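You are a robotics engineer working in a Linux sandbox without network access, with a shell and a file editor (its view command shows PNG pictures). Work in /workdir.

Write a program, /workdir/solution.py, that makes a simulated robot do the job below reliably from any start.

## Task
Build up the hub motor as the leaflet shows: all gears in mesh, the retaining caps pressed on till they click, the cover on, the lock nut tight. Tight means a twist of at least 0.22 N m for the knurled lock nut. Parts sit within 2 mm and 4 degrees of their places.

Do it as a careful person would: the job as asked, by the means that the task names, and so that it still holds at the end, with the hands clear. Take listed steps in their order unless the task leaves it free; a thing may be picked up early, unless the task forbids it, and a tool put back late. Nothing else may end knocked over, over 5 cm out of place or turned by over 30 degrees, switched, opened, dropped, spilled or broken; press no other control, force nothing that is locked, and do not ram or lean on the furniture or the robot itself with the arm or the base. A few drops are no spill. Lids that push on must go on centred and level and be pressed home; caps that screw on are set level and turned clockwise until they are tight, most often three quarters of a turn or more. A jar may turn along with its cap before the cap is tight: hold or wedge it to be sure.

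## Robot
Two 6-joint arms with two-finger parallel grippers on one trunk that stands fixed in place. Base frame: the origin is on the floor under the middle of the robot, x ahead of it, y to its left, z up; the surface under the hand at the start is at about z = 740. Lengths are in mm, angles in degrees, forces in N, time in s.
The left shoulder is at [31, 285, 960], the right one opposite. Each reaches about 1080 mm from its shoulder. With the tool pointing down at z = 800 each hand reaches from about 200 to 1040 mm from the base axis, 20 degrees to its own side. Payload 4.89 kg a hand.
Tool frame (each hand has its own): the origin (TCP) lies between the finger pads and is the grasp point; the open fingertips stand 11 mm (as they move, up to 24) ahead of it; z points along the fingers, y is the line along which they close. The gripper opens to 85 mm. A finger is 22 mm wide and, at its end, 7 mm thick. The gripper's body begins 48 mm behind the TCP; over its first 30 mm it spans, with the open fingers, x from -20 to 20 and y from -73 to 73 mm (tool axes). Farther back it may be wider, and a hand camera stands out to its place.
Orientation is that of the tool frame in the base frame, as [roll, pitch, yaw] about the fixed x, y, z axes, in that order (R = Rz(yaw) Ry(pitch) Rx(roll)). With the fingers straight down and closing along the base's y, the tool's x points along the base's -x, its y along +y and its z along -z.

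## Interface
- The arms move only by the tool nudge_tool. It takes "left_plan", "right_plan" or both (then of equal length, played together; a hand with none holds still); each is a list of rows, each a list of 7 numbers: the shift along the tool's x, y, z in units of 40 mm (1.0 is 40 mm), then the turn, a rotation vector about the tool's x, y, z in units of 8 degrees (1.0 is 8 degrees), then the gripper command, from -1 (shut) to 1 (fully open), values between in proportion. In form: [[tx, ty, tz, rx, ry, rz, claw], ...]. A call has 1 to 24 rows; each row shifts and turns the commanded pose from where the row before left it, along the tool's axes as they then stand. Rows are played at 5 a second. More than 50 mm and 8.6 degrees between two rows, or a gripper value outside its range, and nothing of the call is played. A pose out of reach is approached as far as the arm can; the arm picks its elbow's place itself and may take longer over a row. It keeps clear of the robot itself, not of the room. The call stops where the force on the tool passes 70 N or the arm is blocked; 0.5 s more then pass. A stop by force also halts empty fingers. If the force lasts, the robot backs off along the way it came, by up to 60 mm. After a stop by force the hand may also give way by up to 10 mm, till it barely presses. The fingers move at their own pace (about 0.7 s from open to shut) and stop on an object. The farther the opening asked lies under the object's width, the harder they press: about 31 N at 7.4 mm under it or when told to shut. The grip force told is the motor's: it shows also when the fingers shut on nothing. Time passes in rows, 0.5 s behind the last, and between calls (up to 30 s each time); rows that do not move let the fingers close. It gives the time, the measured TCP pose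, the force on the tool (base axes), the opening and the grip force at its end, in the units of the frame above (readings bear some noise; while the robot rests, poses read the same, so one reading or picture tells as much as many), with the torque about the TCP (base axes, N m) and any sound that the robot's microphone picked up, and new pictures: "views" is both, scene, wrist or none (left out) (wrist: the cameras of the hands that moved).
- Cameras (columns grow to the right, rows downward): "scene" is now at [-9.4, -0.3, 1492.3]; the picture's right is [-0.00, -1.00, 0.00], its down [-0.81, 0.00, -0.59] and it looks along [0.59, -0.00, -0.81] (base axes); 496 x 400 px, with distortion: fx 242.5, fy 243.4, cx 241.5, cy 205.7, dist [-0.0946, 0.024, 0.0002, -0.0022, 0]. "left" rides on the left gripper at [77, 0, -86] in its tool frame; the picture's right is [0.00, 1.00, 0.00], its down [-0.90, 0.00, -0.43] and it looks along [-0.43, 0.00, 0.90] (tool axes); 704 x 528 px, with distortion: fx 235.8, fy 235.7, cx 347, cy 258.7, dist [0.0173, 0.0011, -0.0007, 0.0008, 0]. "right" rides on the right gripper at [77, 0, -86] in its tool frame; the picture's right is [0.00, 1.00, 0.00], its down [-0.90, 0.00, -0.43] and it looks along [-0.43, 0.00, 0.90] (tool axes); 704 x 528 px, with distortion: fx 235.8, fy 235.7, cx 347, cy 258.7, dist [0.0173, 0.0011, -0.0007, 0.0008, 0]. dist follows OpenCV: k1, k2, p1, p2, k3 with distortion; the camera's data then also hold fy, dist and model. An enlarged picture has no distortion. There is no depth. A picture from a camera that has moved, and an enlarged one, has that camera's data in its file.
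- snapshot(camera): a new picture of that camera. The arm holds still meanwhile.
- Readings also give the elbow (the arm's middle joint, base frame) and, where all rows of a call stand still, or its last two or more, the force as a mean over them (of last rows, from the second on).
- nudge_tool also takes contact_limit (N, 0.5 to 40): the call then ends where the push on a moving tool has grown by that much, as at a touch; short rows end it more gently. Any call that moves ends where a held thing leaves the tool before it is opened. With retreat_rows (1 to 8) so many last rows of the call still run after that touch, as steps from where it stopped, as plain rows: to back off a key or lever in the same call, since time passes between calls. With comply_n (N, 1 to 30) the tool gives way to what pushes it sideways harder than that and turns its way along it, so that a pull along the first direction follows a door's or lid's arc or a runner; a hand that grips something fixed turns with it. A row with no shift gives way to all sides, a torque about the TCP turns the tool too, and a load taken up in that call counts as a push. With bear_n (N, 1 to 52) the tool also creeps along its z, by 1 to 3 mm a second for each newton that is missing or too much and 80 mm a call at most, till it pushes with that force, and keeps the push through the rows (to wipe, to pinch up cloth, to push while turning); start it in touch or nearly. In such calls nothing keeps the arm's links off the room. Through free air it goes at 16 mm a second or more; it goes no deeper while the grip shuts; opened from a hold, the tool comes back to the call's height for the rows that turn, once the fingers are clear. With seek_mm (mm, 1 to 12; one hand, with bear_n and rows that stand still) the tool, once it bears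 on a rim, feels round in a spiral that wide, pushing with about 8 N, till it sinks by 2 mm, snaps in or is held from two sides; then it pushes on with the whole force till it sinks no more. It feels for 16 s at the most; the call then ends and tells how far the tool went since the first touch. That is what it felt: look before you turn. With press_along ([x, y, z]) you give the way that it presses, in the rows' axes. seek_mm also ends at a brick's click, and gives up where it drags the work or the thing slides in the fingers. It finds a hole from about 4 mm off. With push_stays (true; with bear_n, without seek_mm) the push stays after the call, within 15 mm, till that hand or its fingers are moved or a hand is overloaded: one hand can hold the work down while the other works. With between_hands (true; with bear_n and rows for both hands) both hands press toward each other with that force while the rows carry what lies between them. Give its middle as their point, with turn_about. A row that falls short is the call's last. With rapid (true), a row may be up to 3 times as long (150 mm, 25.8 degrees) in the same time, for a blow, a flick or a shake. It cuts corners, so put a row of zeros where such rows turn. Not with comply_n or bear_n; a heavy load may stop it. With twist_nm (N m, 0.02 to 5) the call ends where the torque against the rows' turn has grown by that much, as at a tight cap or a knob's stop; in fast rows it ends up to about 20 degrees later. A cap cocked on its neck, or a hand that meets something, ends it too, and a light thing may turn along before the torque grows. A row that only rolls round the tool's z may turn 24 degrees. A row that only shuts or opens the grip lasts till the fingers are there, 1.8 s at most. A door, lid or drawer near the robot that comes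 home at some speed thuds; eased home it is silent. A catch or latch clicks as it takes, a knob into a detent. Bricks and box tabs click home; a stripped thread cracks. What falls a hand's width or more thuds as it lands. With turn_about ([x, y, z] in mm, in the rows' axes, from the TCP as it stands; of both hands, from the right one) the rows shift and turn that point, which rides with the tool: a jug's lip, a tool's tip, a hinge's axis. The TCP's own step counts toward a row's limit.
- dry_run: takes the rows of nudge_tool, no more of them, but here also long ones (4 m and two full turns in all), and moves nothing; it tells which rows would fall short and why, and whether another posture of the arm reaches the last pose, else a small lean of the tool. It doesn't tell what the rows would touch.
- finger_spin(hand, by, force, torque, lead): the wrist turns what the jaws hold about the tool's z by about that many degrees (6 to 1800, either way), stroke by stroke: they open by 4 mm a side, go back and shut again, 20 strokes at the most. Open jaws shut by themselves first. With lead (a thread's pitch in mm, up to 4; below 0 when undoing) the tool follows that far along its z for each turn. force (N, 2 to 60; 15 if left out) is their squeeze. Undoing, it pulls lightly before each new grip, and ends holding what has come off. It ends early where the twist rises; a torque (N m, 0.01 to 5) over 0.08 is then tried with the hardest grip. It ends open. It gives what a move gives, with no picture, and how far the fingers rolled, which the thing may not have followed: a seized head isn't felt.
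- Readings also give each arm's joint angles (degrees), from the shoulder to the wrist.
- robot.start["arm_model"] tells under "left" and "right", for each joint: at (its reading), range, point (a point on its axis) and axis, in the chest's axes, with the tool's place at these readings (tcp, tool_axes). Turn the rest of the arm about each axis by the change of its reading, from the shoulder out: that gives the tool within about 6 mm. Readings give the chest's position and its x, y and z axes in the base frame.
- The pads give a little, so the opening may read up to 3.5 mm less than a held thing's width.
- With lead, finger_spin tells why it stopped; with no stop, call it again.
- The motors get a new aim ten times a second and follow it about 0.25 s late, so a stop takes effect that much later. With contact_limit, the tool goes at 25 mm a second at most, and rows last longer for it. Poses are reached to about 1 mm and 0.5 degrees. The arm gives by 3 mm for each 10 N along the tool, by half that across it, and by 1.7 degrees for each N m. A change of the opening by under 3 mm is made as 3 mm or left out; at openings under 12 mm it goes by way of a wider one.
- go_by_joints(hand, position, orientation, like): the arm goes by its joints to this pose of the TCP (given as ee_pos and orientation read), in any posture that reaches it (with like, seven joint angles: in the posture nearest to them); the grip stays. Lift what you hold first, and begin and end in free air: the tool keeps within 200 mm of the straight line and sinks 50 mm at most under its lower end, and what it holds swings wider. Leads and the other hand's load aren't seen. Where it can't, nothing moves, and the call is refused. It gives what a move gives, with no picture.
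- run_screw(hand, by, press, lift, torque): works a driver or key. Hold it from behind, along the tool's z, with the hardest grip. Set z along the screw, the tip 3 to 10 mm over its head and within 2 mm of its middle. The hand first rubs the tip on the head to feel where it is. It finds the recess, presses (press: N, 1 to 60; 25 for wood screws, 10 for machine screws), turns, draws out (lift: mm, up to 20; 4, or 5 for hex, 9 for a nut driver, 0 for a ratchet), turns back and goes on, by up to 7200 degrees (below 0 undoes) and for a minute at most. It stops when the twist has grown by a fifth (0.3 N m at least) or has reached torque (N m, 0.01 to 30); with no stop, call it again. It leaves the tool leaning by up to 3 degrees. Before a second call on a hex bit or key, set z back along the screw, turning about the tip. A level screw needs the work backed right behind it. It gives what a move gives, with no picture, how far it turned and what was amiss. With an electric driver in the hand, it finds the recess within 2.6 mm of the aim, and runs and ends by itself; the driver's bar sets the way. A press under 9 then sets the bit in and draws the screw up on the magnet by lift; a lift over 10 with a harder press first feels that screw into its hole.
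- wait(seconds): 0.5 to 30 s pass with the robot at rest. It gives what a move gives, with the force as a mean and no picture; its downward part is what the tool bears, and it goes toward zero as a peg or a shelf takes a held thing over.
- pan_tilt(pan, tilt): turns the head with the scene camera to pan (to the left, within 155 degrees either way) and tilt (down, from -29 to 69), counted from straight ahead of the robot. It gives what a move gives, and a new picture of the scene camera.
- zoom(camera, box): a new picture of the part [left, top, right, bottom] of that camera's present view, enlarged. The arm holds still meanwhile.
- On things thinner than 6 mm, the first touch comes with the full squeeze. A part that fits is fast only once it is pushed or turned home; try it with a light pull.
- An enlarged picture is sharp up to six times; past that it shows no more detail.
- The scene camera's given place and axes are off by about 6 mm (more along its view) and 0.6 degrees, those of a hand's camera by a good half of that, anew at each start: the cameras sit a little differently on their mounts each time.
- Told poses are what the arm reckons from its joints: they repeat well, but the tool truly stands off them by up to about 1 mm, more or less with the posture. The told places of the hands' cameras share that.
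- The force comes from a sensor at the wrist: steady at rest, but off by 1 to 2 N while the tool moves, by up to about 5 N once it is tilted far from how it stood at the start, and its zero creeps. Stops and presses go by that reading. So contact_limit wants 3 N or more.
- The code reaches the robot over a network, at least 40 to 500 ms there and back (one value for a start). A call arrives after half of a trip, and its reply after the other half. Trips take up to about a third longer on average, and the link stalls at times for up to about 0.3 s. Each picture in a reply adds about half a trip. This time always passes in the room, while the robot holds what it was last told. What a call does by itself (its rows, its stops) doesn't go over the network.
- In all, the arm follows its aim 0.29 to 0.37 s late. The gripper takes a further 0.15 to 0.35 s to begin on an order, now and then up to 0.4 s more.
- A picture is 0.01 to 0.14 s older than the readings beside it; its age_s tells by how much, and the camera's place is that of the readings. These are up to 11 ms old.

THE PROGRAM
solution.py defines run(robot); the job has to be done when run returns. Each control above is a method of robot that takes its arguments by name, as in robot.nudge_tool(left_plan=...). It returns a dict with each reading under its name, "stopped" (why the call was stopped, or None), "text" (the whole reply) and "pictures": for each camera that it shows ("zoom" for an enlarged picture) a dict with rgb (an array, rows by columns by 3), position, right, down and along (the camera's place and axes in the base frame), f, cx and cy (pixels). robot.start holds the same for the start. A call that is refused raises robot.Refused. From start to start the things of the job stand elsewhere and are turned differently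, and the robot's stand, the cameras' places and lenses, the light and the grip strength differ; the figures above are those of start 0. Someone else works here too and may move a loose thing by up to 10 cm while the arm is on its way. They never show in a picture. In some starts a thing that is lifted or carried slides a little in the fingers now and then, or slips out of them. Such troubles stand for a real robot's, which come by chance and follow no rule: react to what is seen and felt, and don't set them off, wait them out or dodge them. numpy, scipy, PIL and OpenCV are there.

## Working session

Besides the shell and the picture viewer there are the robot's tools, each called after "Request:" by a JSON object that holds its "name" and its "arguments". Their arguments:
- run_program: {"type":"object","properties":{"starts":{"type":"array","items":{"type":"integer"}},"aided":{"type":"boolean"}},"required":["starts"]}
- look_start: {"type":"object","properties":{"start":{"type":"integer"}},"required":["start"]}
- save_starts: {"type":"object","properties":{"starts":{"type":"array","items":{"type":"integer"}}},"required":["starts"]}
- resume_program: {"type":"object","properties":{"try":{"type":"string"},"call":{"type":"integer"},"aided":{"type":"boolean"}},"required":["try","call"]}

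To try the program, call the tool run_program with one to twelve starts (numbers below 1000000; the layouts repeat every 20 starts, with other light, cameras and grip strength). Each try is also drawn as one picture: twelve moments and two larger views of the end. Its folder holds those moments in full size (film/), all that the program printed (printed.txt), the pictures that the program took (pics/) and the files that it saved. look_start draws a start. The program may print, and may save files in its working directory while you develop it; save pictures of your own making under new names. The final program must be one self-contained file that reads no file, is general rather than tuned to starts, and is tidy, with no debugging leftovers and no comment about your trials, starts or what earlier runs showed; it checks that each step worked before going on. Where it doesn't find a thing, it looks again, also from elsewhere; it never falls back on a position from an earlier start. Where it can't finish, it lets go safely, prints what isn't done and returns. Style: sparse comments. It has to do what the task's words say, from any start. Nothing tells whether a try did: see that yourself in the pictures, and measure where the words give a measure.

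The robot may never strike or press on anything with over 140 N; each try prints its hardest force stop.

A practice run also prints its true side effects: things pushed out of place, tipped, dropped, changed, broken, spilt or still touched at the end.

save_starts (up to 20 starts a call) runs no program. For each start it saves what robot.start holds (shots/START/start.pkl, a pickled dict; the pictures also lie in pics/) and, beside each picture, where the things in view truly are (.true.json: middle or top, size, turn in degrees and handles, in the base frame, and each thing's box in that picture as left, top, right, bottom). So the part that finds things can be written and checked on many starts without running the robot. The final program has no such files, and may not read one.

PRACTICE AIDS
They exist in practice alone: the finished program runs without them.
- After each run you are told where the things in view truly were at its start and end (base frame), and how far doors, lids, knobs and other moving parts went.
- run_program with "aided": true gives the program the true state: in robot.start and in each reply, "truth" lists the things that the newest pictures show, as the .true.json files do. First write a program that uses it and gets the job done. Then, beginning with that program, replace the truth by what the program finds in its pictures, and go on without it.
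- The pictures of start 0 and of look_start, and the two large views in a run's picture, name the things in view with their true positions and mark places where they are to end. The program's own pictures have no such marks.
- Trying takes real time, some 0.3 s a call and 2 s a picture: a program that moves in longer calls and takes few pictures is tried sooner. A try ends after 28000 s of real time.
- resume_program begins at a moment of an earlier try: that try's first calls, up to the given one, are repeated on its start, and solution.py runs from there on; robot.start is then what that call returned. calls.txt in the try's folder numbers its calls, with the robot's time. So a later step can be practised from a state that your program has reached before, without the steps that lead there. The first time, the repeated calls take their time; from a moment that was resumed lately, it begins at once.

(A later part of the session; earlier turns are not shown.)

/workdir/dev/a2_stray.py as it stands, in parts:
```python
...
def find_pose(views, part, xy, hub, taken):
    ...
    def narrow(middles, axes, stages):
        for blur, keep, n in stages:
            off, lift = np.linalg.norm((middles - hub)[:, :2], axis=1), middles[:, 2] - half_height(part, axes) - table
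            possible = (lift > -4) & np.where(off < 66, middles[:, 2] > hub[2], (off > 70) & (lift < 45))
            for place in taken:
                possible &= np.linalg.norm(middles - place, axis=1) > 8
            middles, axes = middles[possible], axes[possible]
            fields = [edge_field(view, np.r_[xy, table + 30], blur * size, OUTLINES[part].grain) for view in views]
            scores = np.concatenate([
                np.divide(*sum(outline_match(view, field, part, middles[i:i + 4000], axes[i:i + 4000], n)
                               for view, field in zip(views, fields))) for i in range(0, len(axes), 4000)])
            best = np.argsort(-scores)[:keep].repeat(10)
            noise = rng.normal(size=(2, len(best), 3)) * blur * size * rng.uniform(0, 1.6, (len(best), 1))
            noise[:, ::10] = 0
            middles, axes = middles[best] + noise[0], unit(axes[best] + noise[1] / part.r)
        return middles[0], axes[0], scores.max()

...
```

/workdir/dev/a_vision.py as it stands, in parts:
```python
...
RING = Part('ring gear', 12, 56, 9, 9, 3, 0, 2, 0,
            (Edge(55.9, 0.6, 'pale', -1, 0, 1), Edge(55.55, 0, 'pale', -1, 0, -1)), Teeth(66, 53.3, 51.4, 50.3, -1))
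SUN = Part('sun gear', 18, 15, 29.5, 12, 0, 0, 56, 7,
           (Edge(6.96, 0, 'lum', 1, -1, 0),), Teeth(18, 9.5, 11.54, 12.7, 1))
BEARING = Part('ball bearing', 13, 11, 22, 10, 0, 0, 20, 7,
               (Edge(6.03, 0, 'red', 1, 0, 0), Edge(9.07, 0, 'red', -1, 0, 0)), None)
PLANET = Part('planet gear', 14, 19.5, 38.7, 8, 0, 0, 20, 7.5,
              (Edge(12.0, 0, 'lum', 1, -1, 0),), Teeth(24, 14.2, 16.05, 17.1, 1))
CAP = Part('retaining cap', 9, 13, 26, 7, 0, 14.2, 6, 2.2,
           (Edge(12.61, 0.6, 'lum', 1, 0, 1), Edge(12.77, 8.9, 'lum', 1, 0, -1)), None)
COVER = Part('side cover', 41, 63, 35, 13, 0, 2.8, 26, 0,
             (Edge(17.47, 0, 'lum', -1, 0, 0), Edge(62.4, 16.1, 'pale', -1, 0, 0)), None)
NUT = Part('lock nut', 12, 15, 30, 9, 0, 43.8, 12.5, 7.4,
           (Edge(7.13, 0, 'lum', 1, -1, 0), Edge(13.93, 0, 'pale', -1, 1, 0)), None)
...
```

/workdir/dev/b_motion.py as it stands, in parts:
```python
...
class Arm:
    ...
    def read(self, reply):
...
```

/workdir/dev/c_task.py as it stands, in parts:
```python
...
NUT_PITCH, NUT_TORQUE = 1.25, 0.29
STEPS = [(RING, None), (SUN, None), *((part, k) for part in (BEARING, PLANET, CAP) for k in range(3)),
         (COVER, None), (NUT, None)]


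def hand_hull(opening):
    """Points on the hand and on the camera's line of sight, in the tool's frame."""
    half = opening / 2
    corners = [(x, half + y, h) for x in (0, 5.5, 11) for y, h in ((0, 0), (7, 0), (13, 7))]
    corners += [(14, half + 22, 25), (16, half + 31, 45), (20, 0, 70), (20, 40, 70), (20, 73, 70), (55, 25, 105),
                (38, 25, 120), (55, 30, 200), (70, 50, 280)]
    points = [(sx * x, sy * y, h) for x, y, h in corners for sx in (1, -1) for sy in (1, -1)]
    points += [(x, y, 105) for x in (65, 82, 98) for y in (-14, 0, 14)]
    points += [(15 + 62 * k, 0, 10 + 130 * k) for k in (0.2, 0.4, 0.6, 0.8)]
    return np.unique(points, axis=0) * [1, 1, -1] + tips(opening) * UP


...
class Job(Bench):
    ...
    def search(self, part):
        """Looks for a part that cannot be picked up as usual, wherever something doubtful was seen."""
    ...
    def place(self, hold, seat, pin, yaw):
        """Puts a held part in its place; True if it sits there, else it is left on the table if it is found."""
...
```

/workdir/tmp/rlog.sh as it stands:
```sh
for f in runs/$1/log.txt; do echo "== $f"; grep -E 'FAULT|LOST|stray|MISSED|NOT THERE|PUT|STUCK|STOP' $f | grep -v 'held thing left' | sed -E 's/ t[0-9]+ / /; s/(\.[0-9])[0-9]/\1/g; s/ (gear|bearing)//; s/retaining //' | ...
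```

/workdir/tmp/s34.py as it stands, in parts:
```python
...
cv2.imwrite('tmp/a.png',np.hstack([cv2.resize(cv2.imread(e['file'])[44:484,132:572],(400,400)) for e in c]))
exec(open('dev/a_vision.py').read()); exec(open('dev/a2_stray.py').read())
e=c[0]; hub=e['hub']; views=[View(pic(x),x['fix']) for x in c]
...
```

Request:
{"name": "run_program", "arguments": {"starts": [61,64,65,69,70,71,72,73], "aided": true}}

```text
start 61: the program ran to its end; ended at 1542 s after 793 calls; force stops 0; side effects: none; picture: runs/018_start61/film.png
truly, at the start (base frame, mm): ring gear middle [479.0, 21.0, 746.0], turned -107.0 degrees; sun gear middle [600.0, 221.0, 749.0], turned 173.0 degrees; ball bearing middle [723.0, -218.0, 746.0], turned -124.0 degrees; planet gear middle [799.0, 5.0, 747.0], turned 97.0 degrees; ball bearing middle [717.0, -289.0, 746.0], turned 143.0 degrees; planet gear middle [786.0, -232.0, 747.0], turned 57.0 degrees; ball bearing middle [768.0, -385.0, 746.0], turned 19.0 degrees; planet gear middle [542.0, -203.0, 747.0], turned -110.0 degrees; side cover middle [767.0, 163.0, 760.0], turned -68.0 degrees; retaining cap middle [481.0, -274.0, 744.0], turned 79.0 degrees; retaining cap middle [497.0, -383.0, 744.0], turned -157.0 degrees; retaining cap middle [782.0, -66.0, 744.0], turned -27.0 degrees; knurled lock nut middle [666.0, 307.0, 746.0], turned -170.0 degrees
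truly, at the end (base frame, mm): ring gear middle [656.0, -50.0, 808.0], turned -109.0 degrees; sun gear middle [656.0, -50.0, 811.0], turned -40.0 degrees; ball bearing middle [640.0, -23.0, 808.0], turned -123.0 degrees; planet gear middle [640.0, -23.0, 809.0], turned 22.0 degrees; ball bearing middle [640.0, -77.0, 808.0], turned 32.0 degrees; planet gear middle [688.0, -50.0, 809.0], turned 53.0 degrees; ball bearing middle [688.0, -50.0, 808.0], turned 20.0 degrees; planet gear middle [640.0, -77.0, 809.0], turned -112.0 degrees; side cover middle [656.0, -50.0, 825.0], turned -68.0 degrees; retaining cap middle [640.0, -22.0, 821.0], turned 77.0 degrees; retaining cap middle [640.0, -77.0, 821.0], turned 9.0 degrees; retaining cap middle [688.0, -50.0, 821.0], turned 4.0 degrees; knurled lock nut middle [656.0, -50.0, 852.0], turned 178.0 degrees
F sun hub; F ball hub; F planet way; F retaining hub; The hub motor is built up.

start 64: the program ran to its end; ended at 1911 s after 749 calls; force stops 0; side effects: none; picture: runs/018_start64/film.png
truly, at the start (base frame, mm): ring gear middle [428.0, 6.0, 746.0], turned 149.0 degrees; sun gear middle [360.0, 171.0, 749.0], turned 25.0 degrees; ball bearing middle [736.0, -159.0, 746.0], turned -44.0 degrees; planet gear middle [719.0, -4.0, 747.0], turned -66.0 degrees; ball bearing middle [639.0, -373.0, 746.0], turned -172.0 degrees; planet gear middle [681.0, -222.0, 747.0], turned 160.0 degrees; ball bearing middle [687.0, -133.0, 746.0], turned -93.0 degrees; planet gear middle [770.0, -305.0, 747.0], turned -8.0 degrees; side cover middle [717.0, 112.0, 760.0], turned -82.0 degrees; retaining cap middle [692.0, -303.0, 744.0], turned -69.0 degrees; retaining cap middle [491.0, -423.0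, 744.0], turned -126.0 degrees; retaining cap middle [587.0, -241.0, 744.0], turned 103.0 degrees; knurled lock nut middle [582.0, 290.0, 746.0], turned -122.0 degrees; leaflet middle [920.0, -90.0, 873.0], turned -90.0 degrees
truly, at the end (base frame, mm): ring gear middle [606.0, -50.0, 808.0], turned 148.0 degrees; sun gear middle [606.0, -50.0, 811.0], turned -44.0 degrees; ball bearing middle [638.0, -50.0, 808.0], turned -45.0 degrees; planet gear middle [719.0, -4.0, 747.0], turned -66.0 degrees; ball bearing middle [590.0, -23.0, 808.0], turned -174.0 degrees; planet gear middle [681.0, -222.0, 747.0], turned 160.0 degrees; ball bearing middle [626.0, -30.0, 813.0], turned -48.0 degrees; planet gear middle [770.0, -305.0, 747.0], turned -8.0 degrees; side cover middle [717.0, 112.0, 760.0], turned -82.0 degrees; retaining cap middle [692.0, -303.0, 744.0], turned -69.0 degrees; retaining cap middle [491.0, -423.0, 744.0], turned -126.0 degrees; retaining cap middle [587.0, -241.0, 744.0], turned 103.0 degrees; knurled lock nut middle [582.0, 290.0, 746.0], turned -122.0 degrees; battery cell middle [591.0, -770.0, 781.0], turned -90.0 degrees
F sun over; F ball hub; Not finished: no ball bearing was found that could be picked up. Still to be fitted: ball bearing, planet gear, planet gear, planet gear, retaining cap, retaining cap, retaining cap, side cover, lock nut.

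start 65: the program ran to its end; ended at 3944 s after 1478 calls; force stops 1, the hardest at 70 N; side effects: none; picture: runs/018_start65/film.png
truly, at the start (base frame, mm): ring gear middle [517.0, 60.0, 746.0], turned 151.0 degrees; sun gear middle [617.0, 190.0, 749.0], turned 60.0 degrees; ball bearing middle [757.0, -190.0, 746.0], turned 103.0 degrees; planet gear middle [680.0, -302.0, 747.0], turned -66.0 degrees; ball bearing middle [587.0, -234.0, 746.0], turned -169.0 degrees; planet gear middle [800.0, -18.0, 747.0], turned 157.0 degrees; ball bearing middle [656.0, -157.0, 746.0], turned 37.0 degrees; planet gear middle [755.0, -387.0, 747.0], turned 26.0 degrees; side cover middle [761.0, 179.0, 760.0], turned -178.0 degrees; retaining cap middle [784.0, -333.0, 744.0], turned 0.0 degrees; retaining cap middle [498.0, -343.0, 744.0], turned 119.0 degrees; retaining cap middle [555.0, -305.0, 744.0], turned -120.0 degrees; knurled lock nut middle [551.0, 217.0, 746.0], turned -129.0 degrees
truly, at the end (base frame, mm): ring gear middle [656.0, -50.0, 808.0], turned 170.0 degrees; sun gear middle [681.0, -71.0, 817.0], turned 93.0 degrees; ball bearing middle [757.0, -190.0, 746.0], turned 103.0 degrees; planet gear middle [680.0, -302.0, 747.0], turned -66.0 degrees; ball bearing middle [587.0, -234.0, 746.0], turned -169.0 degrees; planet gear middle [800.0, -18.0, 747.0], turned 157.0 degrees; ball bearing middle [656.0, -157.0, 746.0], turned 37.0 degrees; planet gear middle [755.0, -387.0, 747.0], turned 26.0 degrees; side cover middle [761.0, 179.0, 760.0], turned -178.0 degrees; retaining cap middle [784.0, -333.0, 744.0], turned 0.0 degrees; retaining cap middle [498.0, -343.0, 744.0], turned 119.0 degrees; retaining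 cap middle [555.0, -305.0, 744.0], turned -120.0 degrees; knurled lock nut middle [551.0, 217.0, 746.0], turned -129.0 degrees
F sun over; Not finished: the sun gear could not be put in. Still to be fitted: sun gear, ball bearing, ball bearing, ball bearing, planet gear, planet gear, planet gear, retaining cap, retaining cap, retaining cap, side cover, lock nut.

start 69: the program ran to its end; ended at 2360 s after 1037 calls; force stops 0; side effects: none; picture: runs/018_start69/film.png
truly, at the start (base frame, mm): ring gear middle [486.0, 271.0, 746.0], turned -142.0 degrees; sun gear middle [622.0, 228.0, 749.0], turned 35.0 degrees; ball bearing middle [376.0, -17.0, 746.0], turned 78.0 degrees; planet gear middle [684.0, -207.0, 747.0], turned -147.0 degrees; ball bearing middle [622.0, -208.0, 746.0], turned -139.0 degrees; planet gear middle [389.0, 79.0, 747.0], turned 135.0 degrees; ball bearing middle [442.0, 143.0, 746.0], turned 90.0 degrees; planet gear middle [705.0, 24.0, 747.0], turned 147.0 degrees; side cover middle [640.0, 454.0, 760.0], turned -26.0 degrees; retaining cap middle [716.0, 82.0, 744.0], turned -71.0 degrees; retaining cap middle [464.0, -304.0, 744.0], turned 98.0 degrees; retaining cap middle [710.0, -149.0, 744.0], turned -165.0 degrees; knurled lock nut middle [661.0, 287.0, 746.0], turned 179.0 degrees; leaflet middle [873.0, 4.0, 873.0], turned -89.0 degrees
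truly, at the end (base frame, mm): ring gear middle [556.0, 50.0, 808.0], turned -158.0 degrees; sun gear middle [556.0, 50.0, 811.0], turned 40.0 degrees; ball bearing middle [540.0, 23.0, 808.0], turned -82.0 degrees; planet gear middle [588.0, 50.0, 809.0], turned -158.0 degrees; ball bearing middle [587.0, 50.0, 808.0], turned -50.0 degrees; planet gear middle [540.0, 78.0, 809.0], turned 143.0 degrees; ball bearing middle [540.0, 77.0, 808.0], turned -52.0 degrees; planet gear middle [541.0, 23.0, 809.0], turned -81.0 degrees; side cover middle [556.0, 50.0, 825.0], turned -27.0 degrees; retaining cap middle [588.0, 50.0, 821.0], turned -72.0 degrees; retaining cap middle [540.0, 23.0, 821.0], turned 48.0 degrees; knurled lock nut middle [556.0, 50.0, 852.0], turned -113.0 degrees; battery cell middle [541.0, -670.0, 781.0], turned -90.0 degrees; battery cell middle [591.0, -670.0, 781.0], turned -90.0 degrees; battery cell middle [541.0, -720.0, 781.0], turned -90.0 degrees; battery cell middle [591.0, -720.0, 781.0], turned -90.0 degrees
F ball way; F ball way; F planet hub; F retaining hub; F side hub; The hub motor is built up.

start 70: the program ran to its end; ended at 1585 s after 784 calls; force stops 0; side effects: none; picture: runs/018_start70/film.png
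truly, at the start (base frame, mm): ring gear middle [385.0, 73.0, 746.0], turned -7.0 degrees; sun gear middle [663.0, 131.0, 749.0], turned -120.0 degrees; ball bearing middle [386.0, -75.0, 746.0], turned -48.0 degrees; planet gear middle [409.0, -255.0, 747.0], turned 123.0 degrees; ball bearing middle [665.0, -243.0, 746.0], turned -107.0 degrees; planet gear middle [649.0, -172.0, 747.0], turned -47.0 degrees; ball bearing middle [479.0, -170.0, 746.0], turned -50.0 degrees; planet gear middle [694.0, 42.0, 747.0], turned -114.0 degrees; side cover middle [644.0, 258.0, 760.0], turned -14.0 degrees; retaining cap middle [338.0, -99.0, 744.0], turned -5.0 degrees; retaining cap middle [598.0, -233.0, 744.0], turned 160.0 degrees; retaining cap middle [704.0, -316.0, 744.0], turned -103.0 degrees; knurled lock nut middle [792.0, 345.0, 746.0], turned -44.0 degrees; leaflet middle [870.0, 10.0, 873.0], turned -90.0 degrees
truly, at the end (base frame, mm): 
F ball hub; F ball way; F planet way; F lock hub; The hub motor is built up.

start 71: the program ran to its end; ended at 1662 s after 825 calls; force stops 0; side effects: none; picture: runs/018_start71/film.png
truly, at the start (base frame, mm): ring gear middle [578.0, 112.0, 746.0], turned 19.0 degrees; sun gear middle [701.0, 317.0, 749.0], turned 72.0 degrees; ball bearing middle [751.0, -337.0, 746.0], turned -21.0 degrees; planet gear middle [494.0, -204.0, 747.0], turned 55.0 degrees; ball bearing middle [752.0, -260.0, 746.0], turned -151.0 degrees; planet gear middle [611.0, -151.0, 747.0], turned 163.0 degrees; ball bearing middle [590.0, -215.0, 746.0], turned 20.0 degrees; planet gear middle [766.0, -32.0, 747.0], turned -44.0 degrees; side cover middle [764.0, 155.0, 760.0], turned -111.0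 degrees; retaining cap middle [485.0, 6.0, 744.0], turned -43.0 degrees; retaining cap middle [751.0, -165.0, 744.0], turned -86.0 degrees; retaining cap middle [367.0, -277.0, 744.0], turned 155.0 degrees; knurled lock nut middle [534.0, 282.0, 746.0], turned -33.0 degrees
truly, at the end (base frame, mm): ring gear middle [606.0, -50.0, 808.0], turned -6.0 degrees; sun gear middle [606.0, -50.0, 811.0], turned 79.0 degrees; ball bearing middle [590.0, -23.0, 808.0], turned -23.0 degrees; planet gear middle [638.0, -50.0, 809.0], turned 51.0 degrees; ball bearing middle [638.0, -50.0, 808.0], turned -153.0 degrees; planet gear middle [590.0, -23.0, 809.0], turned -129.0 degrees; ball bearing middle [590.0, -77.0, 808.0], turned 71.0 degrees; planet gear middle [590.0, -77.0, 809.0], turned -67.0 degrees; side cover middle [606.0, -50.0, 825.0], turned -111.0 degrees; retaining cap middle [590.0, -23.0, 821.0], turned -73.0 degrees; retaining cap middle [638.0, -50.0, 821.0], turned -85.0 degrees; retaining cap middle [590.0, -77.0, 821.0], turned 155.0 degrees; knurled lock nut middle [606.0, -50.0, 852.0], turned -43.0 degrees; battery cell middle [591.0, -770.0, 781.0], turned -90.0 degrees
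F ball hub; F planet hub; F planet way; F retaining over; The hub motor is built up.

start 72: the program ran to its end; ended at 1788 s after 900 calls; force stops 0; side effects: none; picture: runs/018_start72/film.png
truly, at the start (base frame, mm): ring gear middle [591.0, 220.0, 746.0], turned -90.0 degrees; sun gear middle [449.0, 165.0, 749.0], turned 105.0 degrees; ball bearing middle [592.0, -227.0, 746.0], turned -14.0 degrees; planet gear middle [690.0, -45.0, 747.0], turned -156.0 degrees; ball bearing middle [727.0, -162.0, 746.0], turned -126.0 degrees; planet gear middle [485.0, -36.0, 747.0], turned 115.0 degrees; ball bearing middle [591.0, -143.0, 746.0], turned 149.0 degrees; planet gear middle [584.0, -83.0, 747.0], turned 139.0 degrees; side cover middle [743.0, 236.0, 760.0], turned -102.0 degrees; retaining cap middle [783.0, -252.0, 744.0], turned -23.0 degrees; retaining cap middle [655.0, -203.0, 744.0], turned -167.0 degrees; retaining cap middle [651.0, -264.0, 744.0], turned -49.0 degrees; knurled lock nut middle [749.0, 56.0, 746.0], turned -168.0 degrees
truly, at the end (base frame, mm): ring gear middle [607.0, 50.0, 808.0], turned -109.0 degrees; sun gear middle [606.0, 50.0, 811.0], turned 98.0 degrees; ball bearing middle [590.0, 23.0, 808.0], turned -15.0 degrees; planet gear middle [590.0, 23.0, 809.0], turned -95.0 degrees; ball bearing middle [638.0, 50.0, 808.0], turned -130.0 degrees; planet gear middle [591.0, 78.0, 809.0], turned -22.0 degrees; ball bearing middle [590.0, 77.0, 808.0], turned 148.0 degrees; planet gear middle [563.0, -91.0, 747.0], turned -159.0 degrees; side cover middle [607.0, 50.0, 825.0], turned -102.0 degrees; retaining cap middle [637.0, 50.0, 821.0], turned -23.0 degrees; retaining cap middle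 [590.0, 77.0, 821.0], turned -84.0 degrees; retaining cap middle [590.0, 23.0, 821.0], turned -48.0 degrees; knurled lock nut middle [606.0, 50.0, 852.0], turned -176.0 degrees; battery cell middle [591.0, -670.0, 781.0], turned -90.0 degrees; battery cell middle [641.0, -670.0, 781.0], turned -90.0 degrees; battery cell middle [591.0, -720.0, 781.0], turned -90.0 degrees
F sun hub; F planet over; F planet hub; F retaining way; The hub motor is built up.

start 73: the program ran to its end; ended at 2440 s after 1050 calls; force stops 0; side effects: none; picture: runs/018_start73/film.png
truly, at the start (base frame, mm): ring gear middle [608.0, 195.0, 746.0], turned 142.0 degrees; sun gear middle [524.0, -11.0, 749.0], turned 3.0 degrees; ball bearing middle [562.0, -254.0, 746.0], turned -20.0 degrees; planet gear middle [575.0, -180.0, 747.0], turned 62.0 degrees; ball bearing middle [722.0, -406.0, 746.0], turned 113.0 degrees; planet gear middle [642.0, -226.0, 747.0], turned -27.0 degrees; ball bearing middle [713.0, -203.0, 746.0], turned 110.0 degrees; planet gear middle [721.0, -344.0, 747.0], turned 76.0 degrees; side cover middle [774.0, 229.0, 760.0], turned -7.0 degrees; retaining cap middle [667.0, 83.0, 744.0], turned 75.0 degrees; retaining cap middle [777.0, -34.0, 744.0], turned 117.0 degrees; retaining cap middle [783.0, -409.0, 744.0], turned 135.0 degrees; knurled lock nut middle [748.0, 81.0, 746.0], turned 96.0 degrees
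truly, at the end (base frame, mm): 
F sun over; F ball hub; F ball hub; F planet way; F retaining way; F side hub; The hub motor is built up.
```

```bash
cd /workdir && grep -n -E "FAULT|LOST|inspect|feel|NOT THERE|stray" runs/018_start72/log.txt | sed -n '/planet/,$p' | cut -c1-160 | head -40; echo; cat runs/018_*/log.txt | grep inspect | python3 -c "
import sys,re,collections
d=collections.defaultdict(list)
for l in sys.stdin:
    m=re.search(r'inspect (.*) \[(.*)\] (\S+)',l); v=[float(x) for x in m[2].split()]
    d[m[1]].append((float(m[3]),round((v[0]**2+v[1]**2)**.5,1)))
for k,v in d.items(): print(k,sorted(v))
"
```

```text
81:#336 t546 inspect planet gear [-0.11 -0.18 0.00] 0.66
89:#365 t583 FAULT 6 planet gear over [-13.67 26.63 38.58]
90:#367 t587 LOST planet gear [-13.77 26.63 38.58]
91:#374 t599 inspect planet gear [-1.42 -3.49 0.00] 0.26
92:#374 t599 NOT THERE planet gear
93:#384 t622 stray planet gear [-13.29 25.44] [-10.11 30.89 15.29] [0.38 0.15 0.91] 0.74 true [1.4 0.1 1.9] tilt 21
94:#384 t622 stray grasp 5.60 [603.31 89.99 838.22] 51.78 30 8.62
95:#390 t650 stray grip [-0.81 -0.69 0.48] 38.70 [-1.80 0.40 2.30]
96:#395 t665 stray laid [0.65 0.36 -5.28] [1.00 -0.50 2.80] [-0.12 -0.16 0.98]
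97:#406 t687 stray planet gear [-202.24 -54.01] [-202.48 -55.70 -56.38] [-0.01 0.03 1.00] 0.85 true [0.2 1.9 1.7] tilt 0
108:#447 t758 feel 0.27 [-2.10 0.50 12.20]
109:#452 t766 inspect planet gear [0.23 -0.19 0.00] 0.65
116:#476 t796 FAULT 7 planet gear hub [-17.32 -45.52 41.52]
117:#478 t801 LOST planet gear [-17.32 -45.52 41.62]
118:#480 t805 NOT THERE planet gear
119:#491 t828 stray planet gear [-16.84 -46.71] [34.81 2.10 0.14] [-0.35 -0.10 0.93] 0.65 true [-2.6 -2.1  7.1] tilt 0
120:#491 t828 stray grasp 8.18 [635.05 50.67 822.44] -165.20 15 -6.14
121:#497 t857 stray grip [-1.45 -1.27 10.46] 46.30 [-0.20 0.50 2.60]
122:#509 t876 stray planet gear [-16.84 -46.71] [35.31 3.23 1.09] [-0.53 -0.24 0.81] 0.64 true [-3.1 -3.3  6.1] tilt 0
123:#509 t876 stray grasp 8.50 [635.54 50.52 823.16] 26.90 -15 20.77
124:#514 t900 stray grip [-2.34 -0.72 11.04] 46.30 [0.00 -0.20 2.20]
125:#527 t924 stray planet gear [-16.84 -46.71] [35.58 3.81 1.43] [-0.52 -0.23 0.82] 0.65 true [-3.3 -3.8  5.8] tilt 0
126:#527 t924 stray grasp 8.39 [640.29 53.39 824.17] -157.04 0 -34.83
127:#533 t953 stray grip [0.71 -0.09 10.63] 46.30 [0.00 -0.70 1.80]
128:#545 t972 stray planet gear [-16.84 -46.71] [34.07 -3.28 14.59] [-0.29 0.23 0.93] 0.63 true [-1.8  3.2 -7.4] tilt 0
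129:#545 t972 stray grasp 3.28 [634.91 49.70 836.88] -29.65 -15 6.70
131:#551 t999 stray grip [1.09 1.00 4.92] 8.10 [-0.10 -0.60 2.20]
132:#563 t1023 stray planet gear [-16.84 -46.71] [35.99 2.34 13.04] [-0.42 -0.21 0.89] 0.63 true [-3.7 -2.4 -5.8] tilt 0
133:#563 t1023 stray grasp 3.82 [631.78 48.85 833.32] 18.85 -30 -2.49
134:#569 t1049 stray grip [-0.68 -0.45 0.58] 38.50 [1.40 -0.60 1.00]
135:#574 t1062 stray laid [0.42 0.03 9.57] [0.20 -0.10 0.90] [-0.01 -0.07 1.00]
136:#585 t1084 stray planet gear [1.08 248.81] [-2.26 247.86 -57.81] [-0.05 -0.00 1.00] 0.84 true [-0.5  0.1  3. ] tilt 0
146:#631 t1170 feel -0.13 [-2.00 1.80 13.00]
147:#636 t1179 inspect planet gear [0.14 -0.03 0.00] 0.84
152:#654 t1205 FAULT 8 retaining cap way retaining cap [44.45 -323.96 -24.89]
153:#656 t1210 LOST retaining cap [44.32 -323.86 -25.38]
154:#658 t1213 NOT THERE retaining cap
155:#668 t1233 stray retaining cap [44.32 -323.86] [44.99 -323.92 -49.56] [-0.02 0.12 0.99] 0.65 true [-0.2  1.1  0.9] tilt 0
156:#668 t1233 stray grasp -1.55 [651.22 -275.01 773.22] -78.85 0 7.09
157:#676 t1267 stray grip [0.78 0.41 -0.72] 26.00 [0.00 0.50 -0.60]

ring gear [(0.54, 0.5), (0.55, 0.5), (0.57, 0.8), (0.63, 0.4), (0.67, 0.5), (0.68, 0.6), (0.69, 0.4), (0.72, 0.4)]
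sun gear [(0.12, 0.7), (0.15, 1.7), (0.17, 2.0), (0.49, 0.3), (0.54, 0.1), (0.56, 0.2), (0.57, 0.6), (0.57, 0.6), (0.58, 0.3), (0.58, 0.4)]
ball bearing [(0.07, 2.8), (0.59, 0.0), (0.62, 0.8), (0.65, 0.4), (0.66, 0.3), (0.7, 0.5), (0.72, 0.4), (0.73, 0.6), (0.74, 0.3), (0.74, 0.4), (0.75, 0.5), (0.75, 0.5), (0.76, 0.3), (0.76, 0.6), (0.77, 0.5), (0.77, 0.6), (0.78, 0.7), (0.78, 0.8), (0.79, 0.4), (0.8, 0.7), (0.83, 0.5)]
planet gear [(0.26, 3.8), (0.61, 0.1), (0.65, 0.3), (0.66, 0.2), (0.74, 0.4), (0.75, 0.2), (0.77, 0.1), (0.8, 0.5), (0.82, 0.1), (0.83, 0.6), (0.84, 0.1), (0.87, 0.5), (0.89, 0.3), (0.93, 0.1), (0.94, 0.2), (0.94, 0.4), (0.95, 0.0), (0.96, 0.4), (0.97, 0.4)]
retaining cap [(0.53, 0.2), (0.59, 0.1), (0.62, 0.2), (0.63, 0.2), (0.64, 0.1), (0.67, 0.2), (0.68, 0.3), (0.68, 0.3), (0.71, 0.3), (0.72, 0.3), (0.8, 0.5), (0.82, 0.4), (0.82, 0.5), (0.83, 0.4), (0.86, 0.6), (0.88, 0.5), (0.89, 0.2), (0.92, 0.2), (0.92, 0.3)]
side cover [(0.59, 0.3), (0.65, 0.3), (0.65, 0.4), (0.66, 0.5), (0.66, 1.0), (0.71, 0.4), (0.74, 0.5)]
lock nut [(0.73, 0.1), (0.83, 0.2), (0.84, 0.1), (0.86, 0.2), (0.86, 0.3), (0.86, 0.3)]
```

```bash
cd /workdir && bash tmp/rlog.sh '018_start6[45]' 45
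```

```text
== runs/018_start64/log.txt
#125 FAULT 1 sun over [-2.3 -4.1 79.0]
#144 stray sun [-4.4 -3.7] [-15.8 -27.2 7.7] [0.0 -0.0 1.0] 0.7 true [-1.8  0.7  1. ] tilt 180
#144 stray grasp 3.7 [593.5 -74.6 833.4] 60.6 0 2.3
#149 stray grip [-0.3 0.1 -0.7] 29.2 [0.0 -0.5 1.2]
#154 stray laid [0.6 0.2 -1.8] [-0.5 -0.1 0.3] [0.0 -0.0 1.0]
#166 stray sun [-200.0 54.1] [-202.6 53.3 -53.0] [0.1 0.0 0.9] 0.8 None
#261 FAULT 3 ball hub [-11.5 38.5 41.7]
#280 stray ball [-11.5 38.7] [2.9 24.8 10.2] [0.7 0.6 -0.0] 0.5 true [-1.6  0.7  0.6] tilt 90
#280 stray grasp 8.0 [612.0 -24.4 834.3] 40.2 -15 55.0
#283 stray grip [-4.6 -3.9 33.5] 28.9 [-0.3 -0.8 0.1]
#295 stray ball [-11.5 38.7] [2.9 24.6 10.1] [0.7 0.6 -0.0] 0.5 true [-1.7  0.9  0.6] tilt 90
#295 stray grasp 9.4 [607.7 -28.3 833.8] 40.2 -30 55.0
#298 stray grip [-10.8 -9.4 50.2] 29.2 [0.2 -0.6 0.1]
#311 stray ball [-11.5 38.7] [3.0 24.6 10.5] [0.7 0.6 0.0] 0.5 true [-1.7  0.8  0.3] tilt 90
#311 stray grasp 8.3 [619.8 -16.8 835.9] -135.7 -30 55.0
#317 stray grip [3.4 2.3 8.5] 0.0 [1.9 5.0 18.6]
#329 stray ball [-11.5 38.7] [4.0 28.6 3.2] [-0.8 -0.5 0.0] 0.3 true [-3.7 -2.2  7.5] tilt 90
#338 stray ball [0.0 0.0] [2.7 25.9 10.2] [-0.8 -0.4 -0.0] 0.5 true [-2.4  0.5  0.5] tilt 90
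#338 stray grasp 9.2 [621.3 -17.6 835.6] 32.3 30 -35.0
#343 stray grip [3.4 3.2 6.2] 0.0 [0.0 1.4 9.5]
#356 stray ball [0.0 0.0] [-2.4 27.5 10.1] [0.8 0.5 -0.0] 0.5 true [-2.2  0.9  0.6] tilt 90
#356 stray grasp 10.1 [606.6 -21.7 834.2] 40.6 -15 55.0
#359 stray grip [-5.4 -3.7 40.5] 28.9 [2.6 2.2 -1.2]
#372 stray ball [0.0 0.0] [-2.2 27.7 10.0] [-0.8 -0.5 -0.0] 0.5 true [-2.4  0.8  0.8] tilt 90
#372 stray grasp 9.8 [619.1 -13.9 829.0] 32.7 45 -35.0
#377 stray grip [7.0 4.8 9.3] 29.2 [-1.3 -1.0 1.0]
#390 stray ball [0.0 0.0] [-50.7 -19.6 1.8] [-0.8 -0.3 0.3] 0.3 true [46.1 48.1  9. ] tilt 90
#432 PUT BACK
#472 STOP right stopped in row 5 (right hand): it sank and bears again, or is held from two sides; the commanded pose is now the measured one [589.5 -
#481 STOP right stopped in row 5 (right hand): it sank and bears again, or is held from two sides; the commanded pose is now the measured one [590.9 -
#499 STOP right stopped in row 5 (right hand): it sank and bears again, or is held from two sides; the commanded pose is now the measured one [592.5 -
#501 PUT BACK
#542 STOP right stopped in row 5 (right hand): it sank and bears again, or is held from two sides; the commanded pose is now the measured one [590.2 -
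#550 STOP right stopped in row 5 (right hand): it sank and bears again, or is held from two sides; the commanded pose is now the measured one [590.2 -
#597 stray ball [0.0 0.0] [15.4 22.9 10.9] [-0.7 -0.7 0.0] 0.5 true [-2.1  0.5 -0.1] tilt 90
#597 stray grasp 8.9 [620.8 -30.5 834.6] -128.3 30 -35.0
#603 stray grip [-1.4 -1.9 9.4] 17.9 [-1.1 0.4 4.8]
#615 stray ball [0.0 0.0] [20.8 19.2 10.5] [-0.7 -0.6 0.0] 0.5 true [-2.5  1.2  0.2] tilt 90
#615 stray grasp 10.7 [623.4 -35.2 838.6] 39.2 -15 55.0
#619 stray grip [-1.5 -0.8 8.5] 28.9 [-1.2 -0.2 -0.2]
#631 stray ball [0.0 0.0] [20.6 19.2 11.1] [-0.7 -0.6 0.0] 0.5 true [-2.3  1.2 -0.3] tilt 90
#631 stray grasp 10.8 [618.3 -39.3 836.5] 39.2 -30 55.0
#635 stray grip [-2.9 -3.4 8.0] 29.6 [-0.7 0.0 -1.0]
#648 stray ball [0.0 0.0] [44.0 23.2 4.7] [0.8 0.4 0.1] 0.3 true [-25.7  -2.8   6.1] tilt 90
#657 stray ball [61.5 -68.5] [34.0 1.5 13.9] [-0.0 -0.5 0.8] 0.3 true [-3.7 -1.  -8.2] tilt 0
== runs/018_start65/log.txt
#125 FAULT 1 sun over [3.8 -1.3 78.5]
#144 stray sun [4.3 -0.9] [24.6 -21.6 12.8] [1.0 0.0 -0.0] 0.7 true [1.1 0.9 2. ] tilt 90
#144 stray grasp 8.5 [674.6 -72.0 834.7] 2.5 -15 55.0
#147 stray grip [-6.0 -0.0 44.3] 36.4 [2.6 0.3 -1.0]
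#159 stray sun [4.3 -0.9] [24.6 -21.6 12.9] [-1.0 -0.0 0.0] 0.7 true [1.1 0.9 1.8] tilt 90
#159 stray grasp 9.1 [672.7 -71.7 834.5] 178.5 30 -35.0
#162 stray grip [-15.7 0.7 48.6] 36.4 [-0.7 0.0 1.0]
#175 stray sun [4.3 -0.9] [24.7 -21.5 12.7] [1.0 0.0 -0.0] 0.7 true [1.  0.7 2.1] tilt 90
#175 stray grasp 9.2 [669.7 -72.2 832.6] 2.5 -30 55.0
#179 stray grip [-15.2 -0.7 50.5] 36.8 [-1.0 0.5 0.1]
#191 stray sun [4.3 -0.9] [26.1 -19.7 5.0] [-1.0 -0.0 0.0] 0.4 true [-0.4 -1.   9.8] tilt 90
#223 stray sun [0.0 0.0] [24.6 -21.7 12.9] [1.0 0.0 -0.0] 0.7 true [1.1 0.9 1.8] tilt 90
#223 stray grasp 8.5 [674.5 -72.1 834.8] 2.5 -15 55.0
#227 stray grip [-7.1 0.5 47.1] 36.4 [0.5 0.6 0.0]
#239 stray sun [0.0 0.0] [24.5 -21.6 13.0] [1.0 0.0 -0.0] 0.7 true [1.2 0.9 1.7] tilt 90
#239 stray grasp 8.8 [672.6 -71.7 834.7] 178.5 30 -35.0
#242 stray grip [-15.4 0.2 48.7] 36.8 [-1.0 -0.1 1.9]
#255 stray sun [0.0 0.0] [24.5 -21.7 12.8] [1.0 0.0 -0.0] 0.7 true [1.2 1.  2. ] tilt 90
#255 stray grasp 9.2 [669.6 -71.0 832.7] -5.4 -30 55.0
#259 stray grip [-15.0 1.6 50.2] 36.4 [-0.5 0.9 0.3]
#271 stray sun [0.0 0.0] [26.4 -19.4 5.4] [-1.0 -0.0 0.0] 0.4 true [-0.7 -1.3  9.4] tilt 90
#280 stray sun [61.2 -68.7] [24.3 -20.8 13.4] [1.0 0.0 -0.0] 0.7 true [1.4 0.1 1.4] tilt 90
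#280 stray grasp 8.3 [674.3 -71.3 835.3] 2.6 -15 55.0
#283 stray grip [-6.7 -0.5 45.6] 36.4 [2.7 0.5 -0.6]
#295 stray sun [61.2 -68.7] [24.1 -20.9 13.6] [1.0 0.0 -0.0] 0.7 true [1.6 0.2 1.2] tilt 90
#295 stray grasp 8.8 [672.2 -71.0 835.2] 178.6 30 -35.0
#298 stray grip [-14.8 0.7 47.9] 36.4 [-0.7 0.4 0.5]
#311 stray sun [61.2 -68.7] [24.2 -20.8 13.2] [1.0 0.0 -0.0] 0.7 true [1.5 0.  1.6] tilt 90
#311 stray grasp 8.9 [672.3 -70.3 834.8] -5.3 -30 55.0
#315 stray grip [-14.9 1.4 47.6] 37.2 [1.2 0.9 -0.1]
#327 stray sun [61.2 -68.7] [102.0 -138.8 -54.2] [-0.0 -0.0 1.0] 0.5 true [-76.3 118.   69.1] tilt 90
#361 stray sun [0.0 0.0] [24.6 -21.6 12.4] [1.0 0.0 -0.0] 0.7 true [1.1 0.9 2.4] tilt 90
#361 stray grasp 8.7 [674.6 -72.1 834.3] 2.5 -15 55.0
#365 stray grip [-6.7 0.4 46.6] 36.8 [2.2 1.2 -1.0]
#377 stray sun [0.0 0.0] [24.5 -21.4 12.9] [1.0 0.0 -0.0] 0.7 true [1.2 0.7 1.9] tilt 90
#377 stray grasp 9.0 [672.5 -71.4 834.5] 178.5 30 -35.0
#380 stray grip [-15.0 0.6 48.5] 37.2 [0.2 0.2 0.5]
#393 stray sun [0.0 0.0] [24.6 -21.5 13.0] [1.0 0.0 -0.0] 0.7 true [1.1 0.8 1.8] tilt 90
#393 stray grasp 9.2 [672.7 -71.0 834.6] -5.4 -30 55.0
#397 stray grip [-13.8 1.7 46.3] 36.4 [0.7 0.7 -0.5]
#409 stray sun [0.0 0.0] [26.5 -19.7 5.3] [-1.0 -0.0 0.0] 0.5 true [-0.8 -1.   9.4] tilt 90
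#418 stray sun [-389.0 -15.9] [-354.5 45.9 -16.5] [1.0 -0.0 -0.0] 0.4 true [380.3 -66.7  31.3] tilt 90
#427 stray sun [61.9 -67.7] [24.4 -20.9 13.6] [1.0 0.0 -0.0] 0.7 true [1.3 0.2 1.2] tilt 90
#427 stray grasp 8.2 [674.3 -71.4 835.5] 2.5 -15 55.0
#430 stray grip [-8.0 0.5 47.2] 36.8 [0.7 0.8 0.5]
```

```bash
cd /workdir && python3 - <<'E'
def rep(a,b,n=1):
    global s
    assert s.count(a)>=1,a
    assert n is None or s.count(a)==n,(a,s.count(a))
    s=s.replace(a,b)
s=open('dev/a2_stray.py').read()
rep("""                possible &= np.linalg.norm(middles - place, axis=1) > 8
""","""                beside = np.linalg.norm((middles - place)[:, :2], axis=1) > part.r
                possible &= beside | (middles[:, 2] - place[2] > part.height - 2)
""")
open('dev/a2_stray.py','w').write(s)

s=open('dev/c_task.py').read()
rep("""    half = opening / 2
    corners = [(x, half + y, h) for x in (0, 5.5, 11) for y, h in ((0, 0), (7, 0), (13, 7))]
    corners += [(14, half + 22, 25), (16, half + 31, 45), (20, 0, 70), (20, 40, 70), (20, 73, 70), (55, 25, 105),
                (38, 25, 120), (55, 30, 200), (70, 50, 280)]
""","""    fingers = ((11, 7, 0), (11, 13, 7), (12, 17, 16), (14, 22, 25), (15, 26, 35), (16, 31, 45), (18, 35, 58))
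    corners = [(k * x, opening / 2 + y, h) for x, thick, h in fingers
               for k in ((0, 1) if h else (0, 0.5, 1)) for y in np.linspace(0, thick, 2 + thick // 14)]
    corners += [(20, 0, 70), (20, 40, 70), (20, 73, 70), (55, 25, 105), (38, 25, 120), (55, 30, 200), (70, 50, 280)]
""")
rep("""STEPS = [(RING, None), (SUN, None), *((part, k) for part in (BEARING, PLANET, CAP) for k in range(3)),
         (COVER, None), (NUT, None)]
""","""STEPS = [(RING, None), (SUN, None), *product((BEARING, PLANET, CAP), range(3)), (COVER, None), (NUT, None)]
""")
open('dev/c_task.py','w').write(s)
E
python3 - <<'E'
import re
s=open('/workdir/dev/a_vision.py').read()
print(re.findall(r'Part = .*',s))
E
grep -n "fitted\|tried" /workdir/dev/c_task.py /workdir/dev/x_faults.py
```

```text
["Part = namedtuple('Part', 'name height r width depth slack seat entry release edges teeth')"]
/workdir/dev/c_task.py:36:        self.sightings, self.misses, self.fitted, self.foot = [], [], [], np.zeros((0, 3))
/workdir/dev/c_task.py:155:        things = [(part, seat[:2], plate + part.seat + part.height) for part, seat in self.fitted]
/workdir/dev/c_task.py:173:            record('drop', arm, part, np.r_[xy, 0], fitted=[(p.name, s) for p, s in self.fitted], pins=self.pins)  #D
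/workdir/dev/c_task.py:174:        taken = taken + [seat - part.height / 2 * UP for other, seat in self.fitted if other is part]
/workdir/dev/c_task.py:277:    def stray_grasp(self, arm, part, middle, axis, tried):
/workdir/dev/c_task.py:295:                               + sum(3 * (abs(wrap(yaw - y)) < 20 and pitch == p) for y, p in tried))
/workdir/dev/c_task.py:311:    def lay_flat(self, arm, part, middle, axis, tried):
/workdir/dev/c_task.py:313:        tcp, yaw, pitch, lay = self.stray_grasp(arm, part, middle, axis, tried)
/workdir/dev/c_task.py:314:        tried.append((yaw, pitch))
/workdir/dev/c_task.py:348:        taken, tried, expected = list(taken), [], None
/workdir/dev/c_task.py:361:            laid = self.lay_flat(arm, part, middle, axis, tried)
/workdir/dev/c_task.py:363:                (xy, expected), tried = laid, []
/workdir/dev/c_task.py:364:            elif len(tried) == 3:
/workdir/dev/c_task.py:365:                taken, tried = taken + [middle], []
/workdir/dev/c_task.py:401:        return ring if any(part is PLANET for part, _ in self.fitted) else sun, ring
/workdir/dev/c_task.py:541:                self.fitted.append((part, seat))
/workdir/dev/c_task.py:571:        missing = ', '.join(part.name for part, _ in STEPS[len(job.fitted):])
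/workdir/dev/c_task.py:572:        print(f'Not finished: {trouble}. Still to be fitted: {missing}.')
/workdir/dev/x_faults.py:10:    rng, k = STATE['rng'], len(job.fitted)
```

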